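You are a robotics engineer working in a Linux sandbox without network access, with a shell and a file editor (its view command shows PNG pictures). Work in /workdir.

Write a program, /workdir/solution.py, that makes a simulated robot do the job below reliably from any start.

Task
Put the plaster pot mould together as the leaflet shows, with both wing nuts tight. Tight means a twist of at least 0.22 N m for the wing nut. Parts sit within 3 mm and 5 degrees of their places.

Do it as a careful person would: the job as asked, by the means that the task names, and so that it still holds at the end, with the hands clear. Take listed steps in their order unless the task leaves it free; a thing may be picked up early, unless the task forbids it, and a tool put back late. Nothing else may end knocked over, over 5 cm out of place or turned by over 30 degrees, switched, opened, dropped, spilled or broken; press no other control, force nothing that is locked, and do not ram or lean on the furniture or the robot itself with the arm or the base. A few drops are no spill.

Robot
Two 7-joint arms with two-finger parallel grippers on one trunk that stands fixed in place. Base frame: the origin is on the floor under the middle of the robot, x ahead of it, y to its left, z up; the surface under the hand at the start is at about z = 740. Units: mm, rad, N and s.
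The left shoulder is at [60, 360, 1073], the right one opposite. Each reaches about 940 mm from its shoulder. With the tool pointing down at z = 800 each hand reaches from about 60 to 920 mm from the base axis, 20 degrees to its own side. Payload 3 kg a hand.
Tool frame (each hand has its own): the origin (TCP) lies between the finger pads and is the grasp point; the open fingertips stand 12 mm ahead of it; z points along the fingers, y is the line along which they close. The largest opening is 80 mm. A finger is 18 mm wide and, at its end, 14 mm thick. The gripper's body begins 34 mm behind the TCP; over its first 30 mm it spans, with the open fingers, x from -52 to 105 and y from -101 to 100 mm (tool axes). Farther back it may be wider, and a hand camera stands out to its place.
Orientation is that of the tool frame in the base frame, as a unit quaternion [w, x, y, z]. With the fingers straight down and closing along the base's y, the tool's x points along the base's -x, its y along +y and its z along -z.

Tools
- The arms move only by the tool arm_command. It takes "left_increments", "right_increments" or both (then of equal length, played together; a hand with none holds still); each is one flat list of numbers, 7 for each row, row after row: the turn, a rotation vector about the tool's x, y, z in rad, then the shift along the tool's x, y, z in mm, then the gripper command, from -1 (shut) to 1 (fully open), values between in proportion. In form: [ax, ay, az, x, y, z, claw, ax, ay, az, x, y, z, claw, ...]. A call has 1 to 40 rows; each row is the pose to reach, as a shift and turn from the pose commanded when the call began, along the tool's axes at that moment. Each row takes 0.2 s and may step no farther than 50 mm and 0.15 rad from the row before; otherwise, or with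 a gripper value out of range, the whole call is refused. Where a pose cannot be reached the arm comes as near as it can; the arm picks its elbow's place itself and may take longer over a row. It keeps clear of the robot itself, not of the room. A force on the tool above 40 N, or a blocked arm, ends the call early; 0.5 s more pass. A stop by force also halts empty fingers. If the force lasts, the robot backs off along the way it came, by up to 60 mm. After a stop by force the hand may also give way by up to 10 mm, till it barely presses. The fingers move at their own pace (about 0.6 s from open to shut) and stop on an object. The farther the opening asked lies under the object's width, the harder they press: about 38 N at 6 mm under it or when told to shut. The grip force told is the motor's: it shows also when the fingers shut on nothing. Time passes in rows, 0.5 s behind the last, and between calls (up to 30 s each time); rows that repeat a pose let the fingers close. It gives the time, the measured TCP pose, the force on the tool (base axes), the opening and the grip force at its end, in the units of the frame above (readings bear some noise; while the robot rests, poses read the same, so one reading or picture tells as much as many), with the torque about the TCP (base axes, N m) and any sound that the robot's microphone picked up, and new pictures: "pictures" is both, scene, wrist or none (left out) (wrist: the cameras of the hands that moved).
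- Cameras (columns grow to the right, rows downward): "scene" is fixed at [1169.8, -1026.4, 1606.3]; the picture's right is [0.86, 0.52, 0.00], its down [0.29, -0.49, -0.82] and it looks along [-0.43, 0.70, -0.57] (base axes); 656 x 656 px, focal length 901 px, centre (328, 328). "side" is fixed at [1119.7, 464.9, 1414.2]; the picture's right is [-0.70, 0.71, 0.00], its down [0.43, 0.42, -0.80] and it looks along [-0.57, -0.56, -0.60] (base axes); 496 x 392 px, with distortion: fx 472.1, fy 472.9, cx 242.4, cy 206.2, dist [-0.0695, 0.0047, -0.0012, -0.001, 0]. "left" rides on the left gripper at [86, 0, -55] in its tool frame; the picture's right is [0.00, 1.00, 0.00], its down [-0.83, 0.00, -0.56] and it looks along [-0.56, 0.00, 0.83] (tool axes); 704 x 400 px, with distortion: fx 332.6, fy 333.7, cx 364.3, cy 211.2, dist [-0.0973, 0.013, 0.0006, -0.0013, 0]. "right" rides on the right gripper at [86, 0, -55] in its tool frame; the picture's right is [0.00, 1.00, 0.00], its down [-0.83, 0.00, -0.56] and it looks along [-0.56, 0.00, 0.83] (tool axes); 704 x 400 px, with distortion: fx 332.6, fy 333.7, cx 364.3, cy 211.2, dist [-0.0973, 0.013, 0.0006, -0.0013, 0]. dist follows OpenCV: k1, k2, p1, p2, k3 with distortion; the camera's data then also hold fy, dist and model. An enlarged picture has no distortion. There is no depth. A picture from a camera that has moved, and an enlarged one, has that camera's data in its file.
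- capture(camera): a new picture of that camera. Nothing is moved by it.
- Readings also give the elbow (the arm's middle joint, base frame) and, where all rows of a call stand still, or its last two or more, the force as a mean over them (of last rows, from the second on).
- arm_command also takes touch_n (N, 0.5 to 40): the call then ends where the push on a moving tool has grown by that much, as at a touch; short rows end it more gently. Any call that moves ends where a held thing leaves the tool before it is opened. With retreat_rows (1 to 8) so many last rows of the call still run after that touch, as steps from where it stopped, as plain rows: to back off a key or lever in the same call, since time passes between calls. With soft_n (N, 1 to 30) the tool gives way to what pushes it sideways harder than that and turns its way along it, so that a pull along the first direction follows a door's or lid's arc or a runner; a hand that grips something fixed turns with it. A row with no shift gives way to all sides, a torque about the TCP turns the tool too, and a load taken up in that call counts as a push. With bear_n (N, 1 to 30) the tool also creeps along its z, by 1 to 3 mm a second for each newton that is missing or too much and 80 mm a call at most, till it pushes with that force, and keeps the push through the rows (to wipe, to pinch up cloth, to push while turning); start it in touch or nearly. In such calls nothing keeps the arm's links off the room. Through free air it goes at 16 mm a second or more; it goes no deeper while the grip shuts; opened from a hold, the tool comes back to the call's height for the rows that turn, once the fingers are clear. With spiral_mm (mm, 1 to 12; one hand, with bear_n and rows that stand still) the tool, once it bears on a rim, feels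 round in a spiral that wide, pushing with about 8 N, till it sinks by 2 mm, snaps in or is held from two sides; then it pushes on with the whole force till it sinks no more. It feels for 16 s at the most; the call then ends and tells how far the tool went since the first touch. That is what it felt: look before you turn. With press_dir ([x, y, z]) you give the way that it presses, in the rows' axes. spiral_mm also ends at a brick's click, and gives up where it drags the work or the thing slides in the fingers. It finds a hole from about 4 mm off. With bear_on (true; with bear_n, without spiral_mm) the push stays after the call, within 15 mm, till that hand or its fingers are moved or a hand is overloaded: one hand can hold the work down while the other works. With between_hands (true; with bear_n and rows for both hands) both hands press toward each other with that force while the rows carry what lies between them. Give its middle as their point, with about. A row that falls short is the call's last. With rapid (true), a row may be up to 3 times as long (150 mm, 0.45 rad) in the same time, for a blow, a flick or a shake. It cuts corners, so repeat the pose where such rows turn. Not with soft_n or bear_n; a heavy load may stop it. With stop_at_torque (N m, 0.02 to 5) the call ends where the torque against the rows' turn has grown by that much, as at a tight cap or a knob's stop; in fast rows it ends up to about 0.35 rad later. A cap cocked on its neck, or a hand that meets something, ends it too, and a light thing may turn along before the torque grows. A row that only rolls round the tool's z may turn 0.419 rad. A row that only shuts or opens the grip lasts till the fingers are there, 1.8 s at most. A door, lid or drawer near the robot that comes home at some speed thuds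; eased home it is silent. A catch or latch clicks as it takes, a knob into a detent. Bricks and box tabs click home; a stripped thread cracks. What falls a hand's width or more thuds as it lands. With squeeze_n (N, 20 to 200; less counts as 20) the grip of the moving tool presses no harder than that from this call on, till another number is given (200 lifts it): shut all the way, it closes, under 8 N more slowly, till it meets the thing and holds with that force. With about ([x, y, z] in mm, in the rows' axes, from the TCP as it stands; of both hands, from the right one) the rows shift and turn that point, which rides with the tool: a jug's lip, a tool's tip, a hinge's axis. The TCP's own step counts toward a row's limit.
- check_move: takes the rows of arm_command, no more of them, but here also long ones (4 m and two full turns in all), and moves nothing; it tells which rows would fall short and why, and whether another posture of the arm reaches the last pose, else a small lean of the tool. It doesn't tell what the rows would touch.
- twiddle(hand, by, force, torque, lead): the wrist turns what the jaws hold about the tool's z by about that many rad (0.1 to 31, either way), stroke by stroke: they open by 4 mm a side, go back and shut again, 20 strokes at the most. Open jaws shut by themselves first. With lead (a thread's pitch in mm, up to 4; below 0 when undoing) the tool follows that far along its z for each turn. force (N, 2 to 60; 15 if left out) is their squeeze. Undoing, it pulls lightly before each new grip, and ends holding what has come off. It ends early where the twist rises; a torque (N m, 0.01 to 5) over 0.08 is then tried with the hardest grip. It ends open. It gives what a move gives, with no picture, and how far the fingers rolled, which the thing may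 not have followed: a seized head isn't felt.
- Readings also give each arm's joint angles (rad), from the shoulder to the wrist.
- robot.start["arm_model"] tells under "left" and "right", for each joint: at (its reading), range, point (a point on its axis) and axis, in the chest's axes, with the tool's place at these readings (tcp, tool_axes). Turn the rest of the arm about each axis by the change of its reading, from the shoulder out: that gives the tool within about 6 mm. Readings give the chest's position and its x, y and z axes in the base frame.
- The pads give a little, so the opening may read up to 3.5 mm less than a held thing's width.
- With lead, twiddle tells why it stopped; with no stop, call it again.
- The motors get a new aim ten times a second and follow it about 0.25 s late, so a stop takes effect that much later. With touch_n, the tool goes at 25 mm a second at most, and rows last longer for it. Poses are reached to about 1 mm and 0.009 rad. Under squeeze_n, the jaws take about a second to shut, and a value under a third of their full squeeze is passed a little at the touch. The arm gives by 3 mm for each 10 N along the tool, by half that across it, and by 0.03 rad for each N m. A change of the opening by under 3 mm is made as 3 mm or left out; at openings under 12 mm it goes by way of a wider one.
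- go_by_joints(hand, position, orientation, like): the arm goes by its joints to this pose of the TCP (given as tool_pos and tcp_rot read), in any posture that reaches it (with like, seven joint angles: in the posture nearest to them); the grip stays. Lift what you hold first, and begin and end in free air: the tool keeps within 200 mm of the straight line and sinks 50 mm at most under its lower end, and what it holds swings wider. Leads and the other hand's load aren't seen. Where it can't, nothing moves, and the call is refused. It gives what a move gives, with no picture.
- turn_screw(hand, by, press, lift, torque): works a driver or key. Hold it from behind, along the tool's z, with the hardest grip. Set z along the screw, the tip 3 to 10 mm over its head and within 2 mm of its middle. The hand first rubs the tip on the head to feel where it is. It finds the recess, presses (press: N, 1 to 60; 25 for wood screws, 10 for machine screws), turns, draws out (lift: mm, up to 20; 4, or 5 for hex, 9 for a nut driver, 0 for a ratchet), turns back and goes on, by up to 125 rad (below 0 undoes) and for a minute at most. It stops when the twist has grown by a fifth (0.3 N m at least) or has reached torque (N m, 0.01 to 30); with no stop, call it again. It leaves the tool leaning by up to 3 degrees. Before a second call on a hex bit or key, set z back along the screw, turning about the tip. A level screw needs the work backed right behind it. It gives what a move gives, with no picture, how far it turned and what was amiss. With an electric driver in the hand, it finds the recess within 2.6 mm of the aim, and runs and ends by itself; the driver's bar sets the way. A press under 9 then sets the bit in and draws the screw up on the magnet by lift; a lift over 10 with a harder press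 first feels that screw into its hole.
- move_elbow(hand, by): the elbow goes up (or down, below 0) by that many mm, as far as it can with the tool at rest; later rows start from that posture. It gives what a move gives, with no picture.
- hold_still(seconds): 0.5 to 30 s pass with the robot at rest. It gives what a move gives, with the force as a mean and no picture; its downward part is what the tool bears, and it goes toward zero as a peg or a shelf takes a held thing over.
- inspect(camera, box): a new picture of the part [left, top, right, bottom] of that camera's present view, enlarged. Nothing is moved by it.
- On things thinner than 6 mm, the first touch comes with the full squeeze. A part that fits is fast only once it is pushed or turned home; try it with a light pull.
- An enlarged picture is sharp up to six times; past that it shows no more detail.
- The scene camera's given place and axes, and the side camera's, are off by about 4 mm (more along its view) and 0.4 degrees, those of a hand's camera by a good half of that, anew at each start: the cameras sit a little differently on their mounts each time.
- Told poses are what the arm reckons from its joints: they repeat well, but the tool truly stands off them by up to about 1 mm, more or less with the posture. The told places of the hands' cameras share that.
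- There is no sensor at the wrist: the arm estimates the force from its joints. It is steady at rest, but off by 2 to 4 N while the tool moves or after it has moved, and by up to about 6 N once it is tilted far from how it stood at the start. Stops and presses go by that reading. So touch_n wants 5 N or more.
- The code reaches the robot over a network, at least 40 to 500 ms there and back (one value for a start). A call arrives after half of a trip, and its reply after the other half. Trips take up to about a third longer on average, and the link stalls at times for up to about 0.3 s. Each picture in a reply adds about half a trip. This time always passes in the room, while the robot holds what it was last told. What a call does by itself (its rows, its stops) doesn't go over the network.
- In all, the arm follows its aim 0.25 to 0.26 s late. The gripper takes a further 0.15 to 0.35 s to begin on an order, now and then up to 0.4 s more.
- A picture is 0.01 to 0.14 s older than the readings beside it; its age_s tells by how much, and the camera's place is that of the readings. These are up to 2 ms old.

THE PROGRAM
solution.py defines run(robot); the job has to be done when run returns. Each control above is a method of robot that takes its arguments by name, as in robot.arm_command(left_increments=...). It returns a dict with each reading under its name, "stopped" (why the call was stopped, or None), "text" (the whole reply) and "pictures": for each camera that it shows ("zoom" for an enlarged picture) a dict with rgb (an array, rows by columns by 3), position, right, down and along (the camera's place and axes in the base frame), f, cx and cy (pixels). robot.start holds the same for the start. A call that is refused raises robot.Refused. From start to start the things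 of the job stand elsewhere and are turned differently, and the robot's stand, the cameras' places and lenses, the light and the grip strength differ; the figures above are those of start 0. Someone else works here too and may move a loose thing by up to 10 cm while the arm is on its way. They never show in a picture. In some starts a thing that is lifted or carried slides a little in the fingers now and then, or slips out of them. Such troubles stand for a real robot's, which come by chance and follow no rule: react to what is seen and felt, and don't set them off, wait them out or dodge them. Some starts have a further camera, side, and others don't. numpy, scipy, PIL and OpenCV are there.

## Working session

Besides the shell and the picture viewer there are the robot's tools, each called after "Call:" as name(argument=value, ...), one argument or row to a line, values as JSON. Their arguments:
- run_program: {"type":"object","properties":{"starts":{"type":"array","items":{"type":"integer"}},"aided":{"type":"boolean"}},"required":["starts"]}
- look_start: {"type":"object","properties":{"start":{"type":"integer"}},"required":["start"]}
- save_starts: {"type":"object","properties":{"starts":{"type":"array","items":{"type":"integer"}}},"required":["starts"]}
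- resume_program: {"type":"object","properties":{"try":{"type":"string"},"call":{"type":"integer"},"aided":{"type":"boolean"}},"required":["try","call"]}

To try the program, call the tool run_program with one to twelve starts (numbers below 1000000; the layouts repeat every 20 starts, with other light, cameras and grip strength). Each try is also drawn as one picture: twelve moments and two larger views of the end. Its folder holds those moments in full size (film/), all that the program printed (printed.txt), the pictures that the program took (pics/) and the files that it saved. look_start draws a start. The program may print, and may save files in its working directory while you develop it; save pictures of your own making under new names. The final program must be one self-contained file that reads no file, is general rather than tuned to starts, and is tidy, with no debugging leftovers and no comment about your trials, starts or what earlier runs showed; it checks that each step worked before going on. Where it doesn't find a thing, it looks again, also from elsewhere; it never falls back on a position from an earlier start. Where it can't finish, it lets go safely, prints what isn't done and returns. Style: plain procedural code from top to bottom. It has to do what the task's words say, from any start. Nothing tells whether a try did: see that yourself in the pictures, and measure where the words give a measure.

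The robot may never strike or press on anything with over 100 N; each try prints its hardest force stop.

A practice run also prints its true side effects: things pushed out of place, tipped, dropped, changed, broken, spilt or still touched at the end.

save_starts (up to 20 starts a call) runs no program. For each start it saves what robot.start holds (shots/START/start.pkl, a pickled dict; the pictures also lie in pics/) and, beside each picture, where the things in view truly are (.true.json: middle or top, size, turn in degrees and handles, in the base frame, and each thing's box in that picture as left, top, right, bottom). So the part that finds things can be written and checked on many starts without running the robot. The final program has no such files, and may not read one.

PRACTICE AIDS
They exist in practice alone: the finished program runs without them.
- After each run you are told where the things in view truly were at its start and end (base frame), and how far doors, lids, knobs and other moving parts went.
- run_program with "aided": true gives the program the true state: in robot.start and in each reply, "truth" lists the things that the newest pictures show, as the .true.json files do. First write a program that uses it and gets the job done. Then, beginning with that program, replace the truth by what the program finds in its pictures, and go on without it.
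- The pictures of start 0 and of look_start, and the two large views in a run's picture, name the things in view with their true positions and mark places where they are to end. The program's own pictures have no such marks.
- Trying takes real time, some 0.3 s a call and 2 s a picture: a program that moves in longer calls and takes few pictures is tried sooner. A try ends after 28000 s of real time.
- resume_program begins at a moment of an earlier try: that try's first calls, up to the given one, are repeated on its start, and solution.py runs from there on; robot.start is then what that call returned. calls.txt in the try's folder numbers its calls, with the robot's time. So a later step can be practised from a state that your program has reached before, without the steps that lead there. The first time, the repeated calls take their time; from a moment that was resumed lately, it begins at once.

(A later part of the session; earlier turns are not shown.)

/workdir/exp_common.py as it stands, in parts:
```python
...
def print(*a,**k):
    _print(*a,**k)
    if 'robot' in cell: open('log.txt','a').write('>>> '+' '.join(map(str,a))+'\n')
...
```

Call:
run_program(
  starts=[100,101,102,104,105,106,107,108,109,110,113,118],
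  aided=false,
)

```text
start 100: the program ran to its end; ended at 1928 s after 963 calls; force stops 0; side effects: none; picture: runs/059_start100/film.png
truly, at the start (base frame, mm): mould base middle [640.0, -78.0, 794.0], turned -5.0 degrees; plaster foot piece middle [593.0, -438.0, 763.0], turned -101.0 degrees; drain pin middle [487.0, -309.0, 764.0], turned 93.0 degrees; plaster side piece middle [476.0, -396.0, 774.0], turned 59.0 degrees; drain pin middle [548.0, -211.0, 746.0], turned 6.0 degrees; plaster side piece middle [760.0, 119.0, 754.0], turned 94.0 degrees; pouring plate middle [515.0, 160.0, 767.0], turned 90.0 degrees; wing nut middle [609.0, 124.0, 760.0], turned -103.0 degrees; wing nut middle [593.0, 232.0, 760.0], turned 133.0 degrees; ware board middle [601.0, -340.0, 752.0], turned 95.0 degrees; ware board middle [590.0, 160.0, 750.0], turned 90.0 degrees; leaflet middle [344.0, -80.0, 873.0], turned 90.0 degrees; tea towel middle [617.0, 454.0, 758.0], its own corners [[624.0, 440.0, 741.0], [670.0, 546.0, 745.0], [662.0, 539.0, 754.0], [509.0, 378.0, 741.0]], 30% lying open
truly, at the end (base frame, mm): mould base middle [641.0, -80.0, 794.0], turned -6.0 degrees; plaster foot piece middle [641.0, -80.0, 774.0], turned 174.0 degrees; drain pin middle [617.0, -77.0, 785.0], turned 7.0 degrees; plaster side piece middle [643.0, -66.0, 808.0], turned -6.0 degrees; drain pin middle [665.0, -82.0, 785.0], turned 15.0 degrees; plaster side piece middle [639.0, -95.0, 808.0], turned 174.0 degrees; pouring plate middle [641.0, -80.0, 834.0], turned -6.0 degrees; wing nut middle [720.0, -88.0, 851.0], turned -23.0 degrees; wing nut middle [561.0, -72.0, 851.0], turned -142.0 degrees; tea towel middle [617.0, 454.0, 758.0],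 its own corners [[624.0, 440.0, 741.0], [670.0, 546.0, 745.0], [662.0, 539.0, 754.0], [509.0, 378.0, 741.0]], 30% lying open; ware board middle [601.0, -340.0, 752.0], turned 95.0 degrees; leaflet middle [421.0, 830.0, 873.0], turned 90.0 degrees
truly, parts that move: pink mailer left inner wall turns from 90 (shut) to 0 (open) degrees: 0 at the start, 0 to 0 on the way, 0 at the end; pink mailer left lid wing turns from 90 (shut) to 0 (open) degrees: 0 at the start, 0 to 0 on the way, 0 at the end; pink mailer left wall top turns from 90 (shut) to 0 (open) degrees: 0 at the start, 0 to 0 on the way, 0 at the end; pink mailer left back ear turns from 90 (shut) to 0 (open) degrees: 0 at the start, 0 to 0 on the way, 0 at the end; pink mailer left outer wall turns from 90 (shut) to 0 (open) degrees: -0 at the start, -0 to -0 on the way, -0 at the end
A pin has left its place.
The mould is put together and both wing nuts are tight.

start 101: the program ran to its end; ended at 891 s after 465 calls; force stops 0; side effects: none; picture: runs/059_start101/film.png
truly, at the start (base frame, mm): mould base middle [630.0, 0.0, 794.0], turned 89.0 degrees; plaster foot piece middle [595.0, -240.0, 763.0], turned 89.0 degrees; drain pin middle [637.0, -361.0, 755.0], turned -99.0 degrees; plaster side piece middle [488.0, -269.0, 775.0], turned -100.0 degrees; drain pin middle [714.0, -332.0, 755.0], turned 25.0 degrees; plaster side piece middle [611.0, 288.0, 775.0], turned 98.0 degrees; pouring plate middle [531.0, 277.0, 767.0], turned 98.0 degrees; wing nut middle [674.0, 215.0, 760.0], turned -156.0 degrees; wing nut middle [667.0, 275.0, 760.0], turned -109.0 degrees; ware board middle [606.0, 288.0, 750.0], turned 98.0 degrees; ware board middle [590.0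, -240.0, 752.0], turned 89.0 degrees; leaflet middle [316.0, -41.0, 873.0], turned 91.0 degrees; tea towel middle [617.0, 554.0, 758.0], its own corners [[624.0, 541.0, 741.0], [670.0, 646.0, 745.0], [661.0, 639.0, 754.0], [509.0, 478.0, 741.0]], 30% lying open
truly, at the end (base frame, mm): mould base middle [631.0, 0.0, 794.0], turned 89.0 degrees; plaster foot piece middle [631.0, 0.0, 774.0], turned 88.0 degrees; drain pin middle [630.0, -24.0, 785.0], turned -48.0 degrees; plaster side piece middle [645.0, 0.0, 808.0], turned -91.0 degrees; drain pin middle [631.0, 24.0, 785.0], turned -54.0 degrees; plaster side piece middle [616.0, 0.0, 808.0], turned 89.0 degrees; pouring plate middle [630.0, 0.0, 834.0], turned 89.0 degrees; wing nut middle [629.0, -80.0, 851.0], turned -168.0 degrees; wing nut middle [632.0, 80.0, 851.0], turned 30.0 degrees; tea towel middle [617.0, 554.0, 758.0], its own corners [[624.0, 541.0, 741.0], [670.0, 646.0, 745.0], [661.0, 639.0, 754.0], [509.0, 478.0, 741.0]], 30% lying open; ware board middle [606.0, 288.0, 750.0], turned 98.0 degrees; ware board middle [590.0, -240.0, 752.0], turned 89.0 degrees
The mould is put together and both wing nuts are tight.

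start 102: the program ran to its end; ended at 1301 s after 642 calls; force stops 0; side effects: none; picture: runs/059_start102/film.png
truly, at the start (base frame, mm): mould base middle [631.0, 170.0, 794.0], turned 14.0 degrees; plaster foot piece middle [698.0, 391.0, 763.0], turned -88.0 degrees; drain pin middle [571.0, 296.0, 746.0], turned 80.0 degrees; plaster side piece middle [825.0, 478.0, 774.0], turned -115.0 degrees; drain pin middle [654.0, 471.0, 764.0], turned 62.0 degrees; plaster side piece middle [673.0, -47.0, 775.0], turned 53.0 degrees; pouring plate middle [774.0, -108.0, 767.0], turned -92.0 degrees; wing nut middle [620.0, -237.0, 748.0], turned 0.0 degrees; wing nut middle [554.0, -114.0, 748.0], turned 86.0 degrees; ware board middle [703.0, 391.0, 752.0], turned -88.0 degrees; ware board middle [699.0, -105.0, 750.0], turned -92.0 degrees
truly, at the end (base frame, mm): mould base middle [630.0, 169.0, 794.0], turned 14.0 degrees; plaster foot piece middle [630.0, 169.0, 774.0], turned -166.0 degrees; drain pin middle [654.0, 175.0, 785.0], turned 93.0 degrees; plaster side piece middle [634.0, 155.0, 808.0], turned -165.0 degrees; drain pin middle [607.0, 163.0, 785.0], turned 150.0 degrees; plaster side piece middle [627.0, 183.0, 808.0], turned 14.0 degrees; pouring plate middle [630.0, 169.0, 834.0], turned -165.0 degrees; wing nut middle [708.0, 189.0, 851.0], turned -139.0 degrees; wing nut middle [553.0, 150.0, 851.0], turned 2.0 degrees; pink mailer left inner wall middle [460.0, -593.0, 741.0], turned to 0.0 degrees (shut 90.0, open 0.0); pink mailer left wall top middle [460.0, -628.0, 741.0], turned to 0.0 degrees (shut 90.0, open 0.0); pink mailer left outer wall middle [460.0, -664.0, 741.0], turned to -0.0 degrees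 (shut 90.0, open 0.0); pink mailer left back ear middle [545.0, -676.0, 741.0], turned to 0.0 degrees (shut 90.0, open 0.0); pink mailer left front ear middle [374.0, -676.0, 741.0], turned to -0.0 degrees (shut 90.0, open 0.0); tea towel middle [683.0, -404.0, 758.0], its own corners [[676.0, -391.0, 741.0], [630.0, -496.0, 745.0], [639.0, -489.0, 754.0], [791.0, -328.0, 741.0]], 30% lying open; ware board middle [703.0, 391.0, 752.0], turned -88.0 degrees
truly, parts that move: pink mailer left inner wall turns from 90 (shut) to 0 (open) degrees: 0 at the start, 0 to 0 on the way, 0 at the end; pink mailer left outer wall turns from 90 (shut) to 0 (open) degrees: -0 at the start, -0 to -0 on the way, -0 at the end; pink mailer left back ear turns from 90 (shut) to 0 (open) degrees: 0 at the start, 0 to 0 on the way, 0 at the end; pink mailer left front ear turns from 90 (shut) to 0 (open) degrees: -0 at the start, -0 to -0 on the way, -0 at the end; pink mailer left lid wing turns from 90 (shut) to 0 (open) degrees: 0 at the start, 0 to 0 on the way, 0 at the end; pink mailer left wall top turns from 90 (shut) to 0 (open) degrees: 0 at the start, 0 to 0 on the way, 0 at the end
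Trying again: the side slipped out of the fingers.
Trying again: the side slipped out of the fingers.
Trying again: the nut slipped out of the fingers.
The mould is put together and both wing nuts are tight.

start 104: the program ran to its end; ended at 1024 s after 514 calls; force stops 0; side effects: none; picture: runs/059_start104/film.png
truly, at the start (base frame, mm): mould base middle [656.0, 71.0, 794.0], turned 11.0 degrees; plaster foot piece middle [649.0, 396.0, 763.0], turned -47.0 degrees; drain pin middle [554.0, 365.0, 764.0], turned 10.0 degrees; plaster side piece middle [762.0, 374.0, 775.0], turned -113.0 degrees; drain pin middle [529.0, 256.0, 755.0], turned -146.0 degrees; plaster side piece middle [574.0, -246.0, 775.0], turned -9.0 degrees; pouring plate middle [722.0, -170.0, 767.0], turned -78.0 degrees; wing nut middle [575.0, -134.0, 760.0], turned 106.0 degrees; wing nut middle [616.0, -347.0, 751.0], turned 83.0 degrees; ware board middle [648.0, -185.0, 750.0], turned -78.0 degrees; ware board middle [660.0, 300.0, 752.0], turned -90.0 degrees; tea towel middle [633.0, -504.0, 758.0], its own corners [[626.0, -491.0, 741.0], [580.0, -596.0, 745.0], [589.0, -589.0, 754.0], [741.0, -428.0, 741.0]], 30% lying open; leaflet middle [924.0, -20.0, 873.0], turned -92.0 degrees
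truly, at the end (base frame, mm): mould base middle [656.0, 69.0, 794.0], turned 9.0 degrees; plaster foot piece middle [656.0, 69.0, 774.0], turned 10.0 degrees; drain pin middle [632.0, 65.0, 785.0], turned 51.0 degrees; plaster side piece middle [659.0, 54.0, 808.0], turned -171.0 degrees; drain pin middle [680.0, 73.0, 785.0], turned 129.0 degrees; plaster side piece middle [654.0, 83.0, 808.0], turned 9.0 degrees; pouring plate middle [656.0, 69.0, 834.0], turned -170.0 degrees; wing nut middle [735.0, 82.0, 851.0], turned -150.0 degrees; wing nut middle [577.0, 56.0, 851.0], turned -155.0 degrees; tea towel middle [633.0, -504.0, 758.0], its own corners [[626.0, -491.0, 741.0], [580.0, -596.0, 745.0], [589.0, -589.0, 754.0], [741.0, -428.0, 741.0]], 30% lying open; pink mailer left inner wall middle [410.0, -693.0, 741.0], turned to 0.0 degrees (shut 90.0, open 0.0); pink mailer left wall top middle [410.0, -728.0, 741.0], turned to 0.0 degrees (shut 90.0, open 0.0); ware board middle [660.0, 300.0, 752.0], turned -90.0 degrees; pink mailer left outer wall middle [410.0, -764.0, 741.0], turned to -0.0 degrees (shut 90.0, open 0.0); pink mailer left back ear middle [495.0, -776.0, 741.0], turned to 0.0 degrees (shut 90.0, open 0.0)
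truly, parts that move: pink mailer left inner wall turns from 90 (shut) to 0 (open) degrees: 0 at the start, 0 to 0 on the way, 0 at the end; pink mailer left wall top turns from 90 (shut) to 0 (open) degrees: 0 at the start, 0 to 0 on the way, 0 at the end; pink mailer left outer wall turns from 90 (shut) to 0 (open) degrees: -0 at the start, -0 to -0 on the way, -0 at the end; pink mailer left back ear turns from 90 (shut) to 0 (open) degrees: 0 at the start, 0 to 0 on the way, 0 at the end; pink mailer left lid wing turns from 90 (shut) to 0 (open) degrees: 0 at the start, 0 to 0 on the way, 0 at the end
Trying again: the plate slipped out of the fingers.
Trying again: the nut slipped out of the fingers.
The mould is put together and both wing nuts are tight.

start 105: the program ran to its end; ended at 998 s after 492 calls; force stops 0; side effects: none; picture: runs/059_start105/film.png
truly, at the start (base frame, mm): mould base middle [650.0, 60.0, 794.0], turned -37.0 degrees; plaster foot piece middle [655.0, 300.0, 763.0], turned -90.0 degrees; drain pin middle [541.0, 337.0, 764.0], turned -172.0 degrees; plaster side piece middle [757.0, 290.0, 775.0], turned -100.0 degrees; drain pin middle [608.0, 390.0, 764.0], turned 58.0 degrees; plaster side piece middle [552.0, -301.0, 775.0], turned -117.0 degrees; pouring plate middle [734.0, -203.0, 767.0], turned -91.0 degrees; wing nut middle [653.0, -188.0, 760.0], turned -105.0 degrees; wing nut middle [708.0, -345.0, 751.0], turned 145.0 degrees; ware board middle [659.0, -201.0, 750.0], turned -91.0 degrees; ware board middle [660.0, 300.0, 752.0], turned -90.0 degrees; leaflet middle [928.0, 2.0, 873.0], turned -88.0 degrees; tea towel middle [633.0, -504.0, 758.0], its own corners [[626.0, -491.0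, 741.0], [580.0, -596.0, 745.0], [589.0, -589.0, 754.0], [741.0, -428.0, 741.0]], 30% lying open
truly, at the end (base frame, mm): mould base middle [650.0, 61.0, 794.0], turned -38.0 degrees; plaster foot piece middle [651.0, 61.0, 774.0], turned -38.0 degrees; drain pin middle [670.0, 46.0, 785.0], turned -87.0 degrees; plaster side piece middle [642.0, 49.0, 808.0], turned 142.0 degrees; drain pin middle [631.0, 75.0, 785.0], turned 47.0 degrees; plaster side piece middle [660.0, 72.0, 808.0], turned -37.0 degrees; pouring plate middle [651.0, 61.0, 834.0], turned -37.0 degrees; wing nut middle [714.0, 12.0, 851.0], turned -1.0 degrees; wing nut middle [587.0, 110.0, 851.0], turned -171.0 degrees; tea towel middle [633.0, -504.0, 758.0], its own corners [[626.0, -491.0, 741.0], [580.0, -596.0, 745.0], [589.0, -589.0, 754.0], [741.0, -428.0, 741.0]], 30% lying open; pink mailer left inner wall middle [410.0, -693.0, 741.0], turned to 0.0 degrees (shut 90.0, open 0.0); pink mailer left wall top middle [410.0, -728.0, 741.0], turned to 0.0 degrees (shut 90.0, open 0.0); ware board middle [660.0, 300.0, 752.0], turned -90.0 degrees; pink mailer left outer wall middle [410.0, -764.0, 741.0], turned to -0.0 degrees (shut 90.0, open 0.0); pink mailer left back ear middle [495.0, -776.0, 741.0], turned to 0.0 degrees (shut 90.0, open 0.0)
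truly, parts that move: pink mailer left inner wall turns from 90 (shut) to 0 (open) degrees: 0 at the start, 0 to 0 on the way, 0 at the end; pink mailer left wall top turns from 90 (shut) to 0 (open) degrees: 0 at the start, 0 to 0 on the way, 0 at the end; pink mailer left outer wall turns from 90 (shut) to 0 (open) degrees: -0 at the start, -0 to -0 on the way, -0 at the end; pink mailer left back ear turns from 90 (shut) to 0 (open) degrees: 0 at the start, 0 to 0 on the way, 0 at the end
Trying again: the nut slipped out of the fingers.
The mould is put together and both wing nuts are tight.

start 106: the program ran to its end; ended at 960 s after 488 calls; force stops 0; side effects: none; picture: runs/059_start106/film.png
truly, at the start (base frame, mm): mould base middle [649.0, 134.0, 794.0], turned 14.0 degrees; plaster foot piece middle [704.0, 404.0, 763.0], turned -87.0 degrees; drain pin middle [585.0, 487.0, 764.0], turned -14.0 degrees; plaster side piece middle [790.0, 348.0, 775.0], turned -104.0 degrees; drain pin middle [787.0, 507.0, 764.0], turned 12.0 degrees; plaster side piece middle [598.0, -133.0, 775.0], turned 5.0 degrees; pouring plate middle [785.0, -110.0, 767.0], turned -90.0 degrees; wing nut middle [565.0, -206.0, 748.0], turned -91.0 degrees; wing nut middle [640.0, -214.0, 760.0], turned -132.0 degrees; ware board middle [710.0, -110.0, 750.0], turned -90.0 degrees; ware board middle [709.0, 404.0, 752.0], turned -87.0 degrees; tea towel middle [683.0, -404.0, 758.0], its own corners [[676.0, -390.0, 741.0], [630.0, -496.0, 745.0], [639.0, -489.0, 754.0], [791.0, -328.0, 741.0]], 30% lying open
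truly, at the end (base frame, mm): mould base middle [649.0, 133.0, 794.0], turned 14.0 degrees; plaster foot piece middle [649.0, 133.0, 774.0], turned 14.0 degrees; drain pin middle [672.0, 139.0, 785.0], turned -57.0 degrees; plaster side piece middle [645.0, 147.0, 808.0], turned 14.0 degrees; drain pin middle [626.0, 127.0, 785.0], turned 21.0 degrees; plaster side piece middle [652.0, 118.0, 808.0], turned -166.0 degrees; pouring plate middle [649.0, 133.0, 834.0], turned -166.0 degrees; wing nut middle [727.0, 152.0, 851.0], turned -141.0 degrees; wing nut middle [571.0, 114.0, 851.0], turned 0.0 degrees; pink mailer left inner wall middle [460.0, -593.0, 741.0], turned to 0.0 degrees (shut 90.0, open 0.0); pink mailer left wall top middle [460.0, -628.0, 741.0], turned to 0.0 degrees (shut 90.0, open 0.0); pink mailer left outer wall middle [460.0, -664.0, 741.0], turned to -0.0 degrees (shut 90.0, open 0.0); pink mailer left back ear middle [545.0, -676.0, 741.0], turned to 0.0 degrees (shut 90.0, open 0.0); pink mailer left front ear middle [375.0, -676.0, 741.0], turned to -0.0 degrees (shut 90.0, open 0.0); tea towel middle [683.0, -404.0, 758.0], its own corners [[676.0, -390.0, 741.0], [630.0, -496.0, 745.0], [639.0, -489.0, 754.0], [791.0, -328.0, 741.0]], 30% lying open; ware board middle [709.0, 404.0, 752.0], turned -87.0 degrees
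truly, parts that move: pink mailer left inner wall turns from 90 (shut) to 0 (open) degrees: 0 at the start, 0 to 0 on the way, 0 at the end; pink mailer left outer wall turns from 90 (shut) to 0 (open) degrees: -0 at the start, -0 to -0 on the way, -0 at the end; pink mailer left front ear turns from 90 (shut) to 0 (open) degrees: -0 at the start, -0 to -0 on the way, -0 at the end; pink mailer left wall top turns from 90 (shut) to 0 (open) degrees: 0 at the start, 0 to 0 on the way, 0 at the end; pink mailer left back ear turns from 90 (shut) to 0 (open) degrees: 0 at the start, 0 to 0 on the way, 0 at the end; pink mailer left lid wing turns from 90 (shut) to 0 (open) degrees: 0 at the start, 0 to 0 on the way, 0 at the end
The mould is put together and both wing nuts are tight.

start 107: the program ran to its end; ended at 2460 s after 1215 calls; force stops 1, the hardest at 40 N; side effects: none; picture: runs/059_start107/film.png
truly, at the start (base frame, mm): mould base middle [668.0, 84.0, 794.0], turned -21.0 degrees; plaster foot piece middle [705.0, 355.0, 763.0], turned -87.0 degrees; drain pin middle [622.0, 413.0, 764.0], turned -29.0 degrees; plaster side piece middle [785.0, 360.0, 775.0], turned 93.0 degrees; drain pin middle [791.0, 457.0, 764.0], turned -145.0 degrees; plaster side piece middle [679.0, -115.0, 775.0], turned -47.0 degrees; pouring plate middle [785.0, -160.0, 767.0], turned -90.0 degrees; wing nut middle [638.0, -268.0, 760.0], turned 136.0 degrees; wing nut middle [559.0, -150.0, 747.0], turned 71.0 degrees; ware board middle [710.0, 356.0, 752.0], turned -87.0 degrees
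truly, at the end (base frame, mm): mould base middle [665.0, 78.0, 794.0], turned -26.0 degrees; plaster foot piece middle [664.0, 78.0, 774.0], turned -26.0 degrees; drain pin middle [686.0, 68.0, 785.0], turned 106.0 degrees; plaster side piece middle [657.0, 65.0, 808.0], turned 154.0 degrees; drain pin middle [643.0, 89.0, 785.0], turned -104.0 degrees; plaster side piece middle [670.0, 92.0, 808.0], turned -26.0 degrees; pouring plate middle [664.0, 78.0, 834.0], turned -26.0 degrees; wing nut middle [593.0, 113.0, 851.0], turned -132.0 degrees; wing nut middle [736.0, 43.0, 851.0], turned 26.0 degrees; pink mailer left inner wall middle [460.0, -643.0, 741.0], turned to 0.0 degrees (shut 90.0, open 0.0); pink mailer left wall top middle [460.0, -678.0, 741.0], turned to 0.0 degrees (shut 90.0, open 0.0); tea towel middle [683.0, -454.0, 758.0], its own corners [[676.0, -441.0, 741.0], [630.0, -546.0, 745.0], [639.0, -539.0, 754.0], [791.0, -378.0, 741.0]], 30% lying open; pink mailer left outer wall middle [460.0, -714.0, 741.0], turned to -0.0 degrees (shut 90.0, open 0.0); pink mailer left back ear middle [545.0, -726.0, 741.0], turned to 0.0 degrees (shut 90.0, open 0.0); pink mailer left front ear middle [374.0, -726.0, 741.0], turned to -0.0 degrees (shut 90.0, open 0.0); ware board middle [710.0, 356.0, 752.0], turned -87.0 degrees
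truly, parts that move: pink mailer left lid wing turns from 90 (shut) to 0 (open) degrees: 0 at the start, 0 to 0 on the way, 0 at the end; pink mailer left inner wall turns from 90 (shut) to 0 (open) degrees: 0 at the start, 0 to 0 on the way, 0 at the end; pink mailer left wall top turns from 90 (shut) to 0 (open) degrees: 0 at the start, 0 to 0 on the way, 0 at the end; pink mailer left outer wall turns from 90 (shut) to 0 (open) degrees: -0 at the start, -0 to -0 on the way, -0 at the end; pink mailer left back ear turns from 90 (shut) to 0 (open) degrees: 0 at the start, 0 to 0 on the way, 0 at the end; pink mailer left front ear turns from 90 (shut) to 0 (open) degrees: -0 at the start, -0 to -0 on the way, -0 at the end
A pin has left its place.
Trying again: the plate slipped out of the fingers.
Trying again: the side slipped out of the fingers.
Trying again: the side slipped out of the fingers.
Trying again: the plate slipped out of the fingers.
The mould is put together and both wing nuts are tight.

start 108: the program ran to its end; ended at 1011 s after 483 calls; force stops 0; side effects: none; picture: runs/059_start108/film.png
truly, at the start (base frame, mm): mould base middle [741.0, 43.0, 794.0], turned -161.0 degrees; plaster foot piece middle [748.0, 308.0, 763.0], turned -88.0 degrees; drain pin middle [640.0, 236.0, 764.0], turned -131.0 degrees; plaster side piece middle [828.0, 311.0, 775.0], turned 92.0 degrees; drain pin middle [627.0, 336.0, 755.0], turned 165.0 degrees; plaster side piece middle [706.0, -145.0, 775.0], turned 86.0 degrees; pouring plate middle [823.0, -215.0, 767.0], turned -94.0 degrees; wing nut middle [648.0, -133.0, 760.0], turned -17.0 degrees; wing nut middle [654.0, -301.0, 760.0], turned -111.0 degrees; ware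 board middle [749.0, -210.0, 750.0], turned -94.0 degrees; ware board middle [753.0, 308.0, 752.0], turned -88.0 degrees; tea towel middle [733.0, -504.0, 758.0], its own corners [[726.0, -490.0, 741.0], [680.0, -596.0, 745.0], [689.0, -589.0, 754.0], [842.0, -428.0, 741.0]], 30% lying open
truly, at the end (base frame, mm): mould base middle [703.0, 32.0, 794.0], turned -160.0 degrees; plaster foot piece middle [703.0, 32.0, 774.0], turned 20.0 degrees; drain pin middle [726.0, 40.0, 785.0], turned -131.0 degrees; plaster side piece middle [708.0, 19.0, 808.0], turned -160.0 degrees; drain pin middle [680.0, 24.0, 785.0], turned -124.0 degrees; plaster side piece middle [698.0, 46.0, 808.0], turned 20.0 degrees; pouring plate middle [703.0, 32.0, 834.0], turned -160.0 degrees; wing nut middle [628.0, 5.0, 851.0], turned -160.0 degrees; wing nut middle [778.0, 59.0, 851.0], turned 29.0 degrees; pink mailer left inner wall middle [510.0, -693.0, 741.0], turned to 0.0 degrees (shut 90.0, open 0.0); pink mailer left wall top middle [510.0, -728.0, 741.0], turned to 0.0 degrees (shut 90.0, open 0.0); tea towel middle [733.0, -504.0, 758.0], its own corners [[726.0, -490.0, 741.0], [680.0, -596.0, 745.0], [689.0, -589.0, 754.0], [842.0, -428.0, 741.0]], 30% lying open; pink mailer left outer wall middle [510.0, -764.0, 741.0], turned to -0.0 degrees (shut 90.0, open 0.0); pink mailer left front ear middle [425.0, -776.0, 741.0], turned to -0.0 degrees (shut 90.0, open 0.0)
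truly, parts that move: pink mailer left inner wall turns from 90 (shut) to 0 (open) degrees: 0 at the start, 0 to 0 on the way, 0 at the end; pink mailer left wall top turns from 90 (shut) to 0 (open) degrees: 0 at the start, 0 to 0 on the way, 0 at the end; pink mailer left outer wall turns from 90 (shut) to 0 (open) degrees: -0 at the start, -0 to -0 on the way, -0 at the end; pink mailer left front ear turns from 90 (shut) to 0 (open) degrees: -0 at the start, -0 to -0 on the way, -0 at the end
The mould is put together and both wing nuts are tight.

start 109: the program ran to its end; ended at 1035 s after 461 calls; force stops 0; side effects: none; picture: runs/059_start109/film.png
truly, at the start (base frame, mm): mould base middle [610.0, 20.0, 794.0], turned 151.0 degrees; plaster foot piece middle [657.0, 289.0, 763.0], turned -93.0 degrees; drain pin middle [562.0, 370.0, 764.0], turned 82.0 degrees; plaster side piece middle [742.0, 257.0, 775.0], turned -102.0 degrees; drain pin middle [556.0, 239.0, 764.0], turned -164.0 degrees; plaster side piece middle [645.0, -229.0, 775.0], turned -92.0 degrees; pouring plate middle [725.0, -231.0, 767.0], turned -92.0 degrees; wing nut middle [586.0, -255.0, 760.0], turned -10.0 degrees; wing nut middle [529.0, -328.0, 760.0], turned 49.0 degrees; ware board middle [662.0, 289.0, 752.0], turned -93.0 degrees; ware board middle [650.0, -229.0, 750.0], turned -92.0 degrees; tea towel middle [633.0, -504.0, 758.0], its own corners [[626.0, -490.0, 741.0], [580.0, -596.0, 745.0], [589.0, -589.0, 754.0], [742.0, -428.0, 741.0]], 30% lying open; leaflet middle [912.0, 21.0, 873.0], turned -87.0 degrees
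truly, at the end (base frame, mm): mould base middle [610.0, 21.0, 794.0], turned 151.0 degrees; plaster foot piece middle [610.0, 21.0, 774.0], turned 151.0 degrees; drain pin middle [589.0, 32.0, 785.0], turned 146.0 degrees; plaster side piece middle [617.0, 34.0, 808.0], turned -29.0 degrees; drain pin middle [631.0, 9.0, 785.0], turned 149.0 degrees; plaster side piece middle [603.0, 8.0, 808.0], turned 151.0 degrees; pouring plate middle [610.0, 21.0, 834.0], turned -29.0 degrees; wing nut middle [540.0, 60.0, 851.0], turned 175.0 degrees; wing nut middle [679.0, -18.0, 851.0], turned 177.0 degrees; tea towel middle [633.0, -504.0, 758.0], its own corners [[626.0, -490.0, 741.0], [580.0, -596.0, 745.0], [589.0, -589.0, 754.0], [742.0, -428.0, 741.0]], 30% lying open; pink mailer left inner wall middle [410.0, -693.0, 741.0], turned to 0.0 degrees (shut 90.0, open 0.0); pink mailer left wall top middle [410.0, -728.0, 741.0], turned to 0.0 degrees (shut 90.0, open 0.0); pink mailer left outer wall middle [410.0, -764.0, 741.0], turned to -0.0 degrees (shut 90.0, open 0.0); ware board middle [662.0, 289.0, 752.0], turned -93.0 degrees; pink mailer left back ear middle [495.0, -776.0, 741.0], turned to 0.0 degrees (shut 90.0, open 0.0)
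truly, parts that move: pink mailer left inner wall turns from 90 (shut) to 0 (open) degrees: 0 at the start, 0 to 0 on the way, 0 at the end; pink mailer left outer wall turns from 90 (shut) to 0 (open) degrees: -0 at the start, -0 to -0 on the way, -0 at the end; pink mailer left back ear turns from 90 (shut) to 0 (open) degrees: 0 at the start, 0 to 0 on the way, 0 at the end; pink mailer left wall top turns from 90 (shut) to 0 (open) degrees: 0 at the start, 0 to 0 on the way, 0 at the end
The mould is put together and both wing nuts are tight.

start 110: the program ran to its end; ended at 1185 s after 537 calls; force stops 0; side effects: none; picture: runs/059_start110/film.png
truly, at the start (base frame, mm): mould base middle [707.0, 32.0, 794.0], turned -5.0 degrees; plaster foot piece middle [835.0, 356.0, 761.0], turned -101.0 degrees; drain pin middle [735.0, 396.0, 755.0], turned 166.0 degrees; plaster side piece middle [796.0, 187.0, 775.0], turned -82.0 degrees; drain pin middle [689.0, 373.0, 764.0], turned -51.0 degrees; plaster side piece middle [701.0, -224.0, 775.0], turned -88.0 degrees; pouring plate middle [781.0, -221.0, 767.0], turned -88.0 degrees; wing nut middle [625.0, -217.0, 760.0], turned 4.0 degrees; wing nut middle [665.0, -306.0, 760.0], turned 98.0 degrees; ware board middle [706.0, -224.0, 750.0], turned -88.0 degrees; ware board middle [703.0, 292.0, 752.0], turned -93.0 degrees; tea towel middle [683.0, -504.0, 758.0], its own corners [[676.0, -490.0, 741.0], [630.0, -596.0, 745.0], [639.0, -589.0, 754.0], [792.0, -428.0, 741.0]], 30% lying open; leaflet middle [964.0, 27.0, 873.0], turned -93.0 degrees
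truly, at the end (base frame, mm): mould base middle [679.0, 36.0, 794.0], turned -5.0 degrees; plaster foot piece middle [679.0, 37.0, 774.0], turned 175.0 degrees; drain pin middle [703.0, 34.0, 785.0], turned 150.0 degrees; plaster side piece middle [681.0, 52.0, 808.0], turned -5.0 degrees; drain pin middle [655.0, 39.0, 785.0], turned 27.0 degrees; plaster side piece middle [678.0, 22.0, 808.0], turned 175.0 degrees; pouring plate middle [679.0, 37.0, 834.0], turned 175.0 degrees; wing nut middle [600.0, 44.0, 851.0], turned 169.0 degrees; wing nut middle [759.0, 29.0, 851.0], turned -131.0 degrees; tea towel middle [683.0, -504.0, 758.0], its own corners [[676.0, -490.0, 741.0], [630.0, -596.0, 745.0], [639.0, -589.0, 754.0], [792.0, -428.0, 741.0]], 30% lying open; pink mailer left inner wall middle [460.0, -693.0, 741.0], turned to 0.0 degrees (shut 90.0, open 0.0); pink mailer left wall top middle [460.0, -728.0, 741.0], turned to 0.0 degrees (shut 90.0, open 0.0); pink mailer left outer wall middle [460.0, -764.0, 741.0], turned to -0.0 degrees (shut 90.0, open 0.0)
truly, parts that move: pink mailer left inner wall turns from 90 (shut) to 0 (open) degrees: 0 at the start, 0 to 0 on the way, 0 at the end; pink mailer left wall top turns from 90 (shut) to 0 (open) degrees: 0 at the start, 0 to 0 on the way, 0 at the end; pink mailer left outer wall turns from 90 (shut) to 0 (open) degrees: -0 at the start, -0 to -0 on the way, -0 at the end; pink mailer left back ear turns from 90 (shut) to 0 (open) degrees: 0 at the start, 0 to 0 on the way, 0 at the end
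Trying again: the pin slipped out of the fingers.
Trying again: the nut slipped out of the fingers.
The mould is put together and both wing nuts are tight.

start 113: the program ran to its end; ended at 1379 s after 689 calls; force stops 0; side effects: none; picture: runs/059_start113/film.png
truly, at the start (base frame, mm): mould base middle [600.0, -9.0, 794.0], turned -15.0 degrees; plaster foot piece middle [536.0, -168.0, 763.0], turned -177.0 degrees; drain pin middle [676.0, -172.0, 764.0], turned -122.0 degrees; plaster side piece middle [489.0, -288.0, 775.0], turned 44.0 degrees; drain pin middle [567.0, -304.0, 764.0], turned -146.0 degrees; plaster side piece middle [606.0, 379.0, 774.0], turned 107.0 degrees; pouring plate middle [515.0, 260.0, 767.0], turned 90.0 degrees; wing nut middle [457.0, 327.0, 754.0], turned 96.0 degrees; wing nut middle [646.0, 250.0, 760.0], turned 16.0 degrees; ware board middle [590.0, -250.0, 752.0], turned 90.0 degrees; ware board middle [590.0, 260.0, 750.0], turned 90.0 degrees; leaflet middle [342.0, 53.0, 873.0], turned 93.0 degrees; tea towel middle [617.0, 554.0, 758.0], its own corners [[624.0, 540.0, 741.0], [670.0, 646.0, 745.0], [662.0, 639.0, 754.0], [509.0, 478.0, 741.0]], 30% lying open
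truly, at the end (base frame, mm): mould base middle [601.0, -8.0, 794.0], turned -14.0 degrees; plaster foot piece middle [602.0, -8.0, 774.0], turned -14.0 degrees; drain pin middle [625.0, -14.0, 785.0], turned -26.0 degrees; plaster side piece middle [598.0, -23.0, 808.0], turned 166.0 degrees; drain pin middle [578.0, -2.0, 792.0], turned -146.0 degrees; plaster side piece middle [605.0, 6.0, 808.0], turned -14.0 degrees; pouring plate middle [602.0, -8.0, 834.0], turned 166.0 degrees; wing nut middle [660.0, 109.0, 751.0], turned -116.0 degrees; wing nut middle [660.0, 279.0, 760.0], turned -91.0 degrees; tea towel middle [617.0, 554.0, 758.0], its own corners [[624.0, 540.0, 741.0], [670.0, 646.0, 745.0], [662.0, 639.0, 754.0], [509.0, 478.0, 741.0]], 30% lying open; ware board middle [589.0, 260.0, 750.0], turned 90.0 degrees; ware board middle [590.0, -250.0, 752.0], turned 90.0 degrees
Trying again: the foot slipped out of the fingers.
Trying again: the right hand didn't get where it was sent.
Trying again: the nut slipped out of the fingers.
A pin has left its place.
Trying again: the plate slipped out of the fingers.
Stopped, because the plate is nowhere to be seen.
Not done: putting on a pin, putting on a plate, putting on a nut, putting on a nut, tightening the wing nuts.

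start 118: the program ran to its end; ended at 904 s after 458 calls; force stops 0; side effects: none; picture: runs/059_start118/film.png
truly, at the start (base frame, mm): mould base middle [709.0, -14.0, 794.0], turned -166.0 degrees; plaster foot piece middle [695.0, -250.0, 763.0], turned 90.0 degrees; drain pin middle [616.0, -349.0, 764.0], turned 74.0 degrees; plaster side piece middle [615.0, -250.0, 775.0], turned -90.0 degrees; drain pin middle [576.0, -224.0, 764.0], turned -116.0 degrees; plaster side piece middle [695.0, 260.0, 775.0], turned 90.0 degrees; pouring plate middle [615.0, 260.0, 767.0], turned 90.0 degrees; wing nut middle [801.0, 233.0, 760.0], turned 123.0 degrees; wing nut middle [727.0, 362.0, 760.0], turned 101.0 degrees; ware board middle [690.0, -250.0, 752.0], turned 90.0 degrees; leaflet middle [436.0, 82.0, 873.0], turned 90.0 degrees; ware board middle [690.0, 260.0, 750.0], turned 90.0 degrees
truly, at the end (base frame, mm): mould base middle [670.0, -26.0, 794.0], turned -171.0 degrees; plaster foot piece middle [670.0, -26.0, 774.0], turned 9.0 degrees; drain pin middle [647.0, -30.0, 785.0], turned 18.0 degrees; plaster side piece middle [672.0, -41.0, 808.0], turned -171.0 degrees; drain pin middle [694.0, -23.0, 785.0], turned 54.0 degrees; plaster side piece middle [668.0, -12.0, 808.0], turned 9.0 degrees; pouring plate middle [670.0, -26.0, 834.0], turned -171.0 degrees; wing nut middle [749.0, -14.0, 851.0], turned -145.0 degrees; wing nut middle [591.0, -38.0, 851.0], turned -141.0 degrees; tea towel middle [717.0, 554.0, 758.0], its own corners [[724.0, 540.0, 741.0], [770.0, 646.0, 745.0], [762.0, 639.0, 754.0], [609.0, 478.0, 741.0]], 30% lying open
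truly, parts that move: pink mailer left inner wall turns from 90 (shut) to 0 (open) degrees: 0 at the start, 0 to 0 on the way, 0 at the end
The mould is put together and both wing nuts are tight.
```

```bash
cd /workdir && cmp solution.py old/final_v2.py && cmp solution.py runs/059_start113/solution.py && echo "solution.py is the version of run 059"
for d in runs/059_*; do echo -n "$d $(stat -c '%z' $d/film.png | cut -c12-16); "; done; echo
python3 - <<'E'
import numpy as np,cv2
D={100:[(641,-80,794,-6),(641,-80,774,174),(617,-77,785,0),(643,-66,808,-6),(665,-82,785,0),(639,-95,808,174),(641,-80,834,-6),(720,-88,851,0),(561,-72,851,0)],
101:[(631,0,794,89),(631,0,774,88),(630,-24,785,0),(645,0,808,-91),(631,24,785,0),(616,0,808,89),(630,0,834,89),(629,-80,851,0),(632,80,851,0)],
102:[(630,169,794,14),(630,169,774,-166),(654,175,785,0),(634,155,808,-165),(607,163,785,0),(627,183,808,14),(630,169,834,-165),(708,189,851,0),(553,150,851,0)],
104:[(656,69,794,9),(656,69,774,10),(632,65,785,0),(659,54,808,-171),(680,73,785,0),(654,83,808,9),(656,69,834,-170),(735,82,851,0),(577,56,851,0)],
105:[(650,61,794,-38),(651,61,774,-38),(670,46,785,0),(642,49,808,142),(631,75,785,0),(660,72,808,-37),(651,61,834,-37),(714,12,851,0),(587,110,851,0)],
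106:[(649,133,794,14),(649,133,774,14),(672,139,785,0),(645,147,808,14),(626,127,785,0),(652,118,808,-166),(649,133,834,-166),(727,152,851,0),(571,114,851,0)],
107:[(665,78,794,-26),(664,78,774,-26),(686,68,785,0),(657,65,808,154),(643,89,785,0),(670,92,808,-26),(664,78,834,-26),(593,113,851,0),(736,43,851,0)],
108:[(703,32,794,-160),(703,32,774,20),(726,40,785,0),(708,19,808,-160),(680,24,785,0),(698,46,808,20),(703,32,834,-160),(628,5,851,0),(778,59,851,0)],
109:[(610,21,794,151),(610,21,774,151),(589,32,785,0),(617,34,808,-29),(631,9,785,0),(603,8,808,151),(610,21,834,-29),(540,60,851,0),(679,-18,851,0)],
110:[(679,36,794,-5),(679,37,774,175),(703,34,785,0),(681,52,808,-5),(655,39,785,0),(678,22,808,175),(679,37,834,175),(600,44,851,0),(759,29,851,0)],
118:[(670,-26,794,-171),(670,-26,774,9),(647,-30,785,0),(672,-41,808,-171),(694,-23,785,0),(668,-12,808,9),(670,-26,834,-171),(749,-14,851,0),(591,-38,851,0)]}
want=[(0,0,774),(24,0,785),(0,14.5,808),(24,0,785),(0,14.5,808),(0,0,834),(80,0,851),(80,0,851)]
for s,r in D.items():
    b=np.array(r[0],float); a=np.radians(b[3]); R=np.array([[np.cos(a),np.sin(a)],[-np.sin(a),np.cos(a)]]); e=[];t=[]
    for k,(p,w) in enumerate(zip(r[1:],want)):
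        l=R@(np.array(p[:2])-b[:2]); e.append(np.linalg.norm([*(np.abs(l)-w[:2]),p[2]-w[2]]))
        if k in(0,5): t.append(abs((p[3]-b[3]+90)%180-90))
        if k in(2,4): t.append(abs((p[3]-b[3]-(0 if l[1]>0 else 180)+180)%360-180))
    print(s,'worst mm %.1f'%max(e),'worst deg',max(t))
tiles=[]
for s in sorted([*D,113]):
    t=cv2.imread(f'runs/059_start{s}/film.png')[600:1000,110:530].copy(); cv2.putText(t,str(s),(5,25),0,0.9,(0,255,255),2); tiles.append(t)
cv2.imwrite('tmp/ends059.png',np.vstack([np.hstack(tiles[i:i+4]) for i in (0,4,8)]))
E
```

```text
solution.py is the version of run 059
runs/059_start100 19:53; runs/059_start101 19:17; runs/059_start102 19:23; runs/059_start104 19:16; runs/059_start105 19:16; runs/059_start106 19:18; runs/059_start107 20:06; runs/059_start108 19:15; runs/059_start109 19:19; runs/059_start110 19:20; runs/059_start113 19:29; runs/059_start118 19:19; 
100 worst mm 0.8 worst deg 0.0
101 worst mm 1.0 worst deg 1.0
102 worst mm 0.7 worst deg 1.0
104 worst mm 1.0 worst deg 1.0
105 worst mm 1.2 worst deg 1.0
106 worst mm 1.1 worst deg 0.0
107 worst mm 1.7 worst deg 0.0
108 worst mm 0.6 worst deg 0.0
109 worst mm 1.0 worst deg 0.0
110 worst mm 1.7 worst deg 0.0
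118 worst mm 0.8 worst deg 0.0
```

View /workdir/tmp/ends059.png

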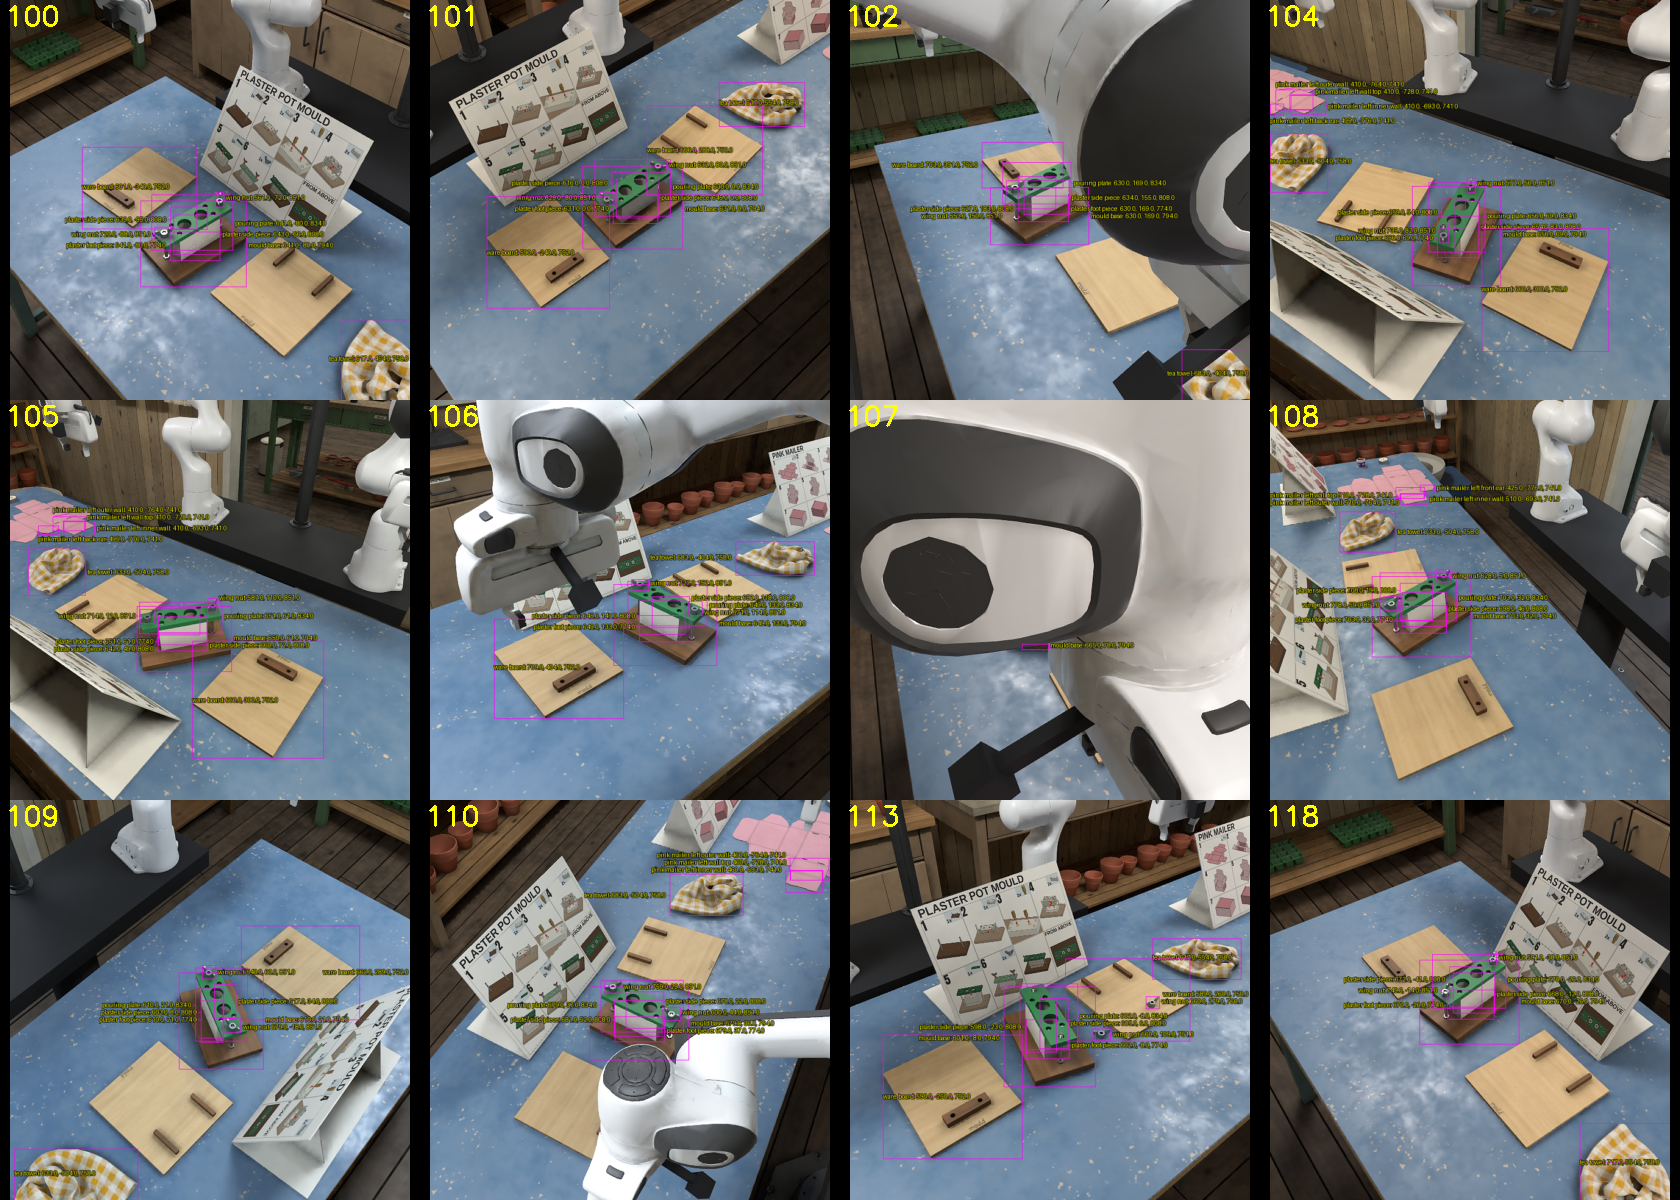

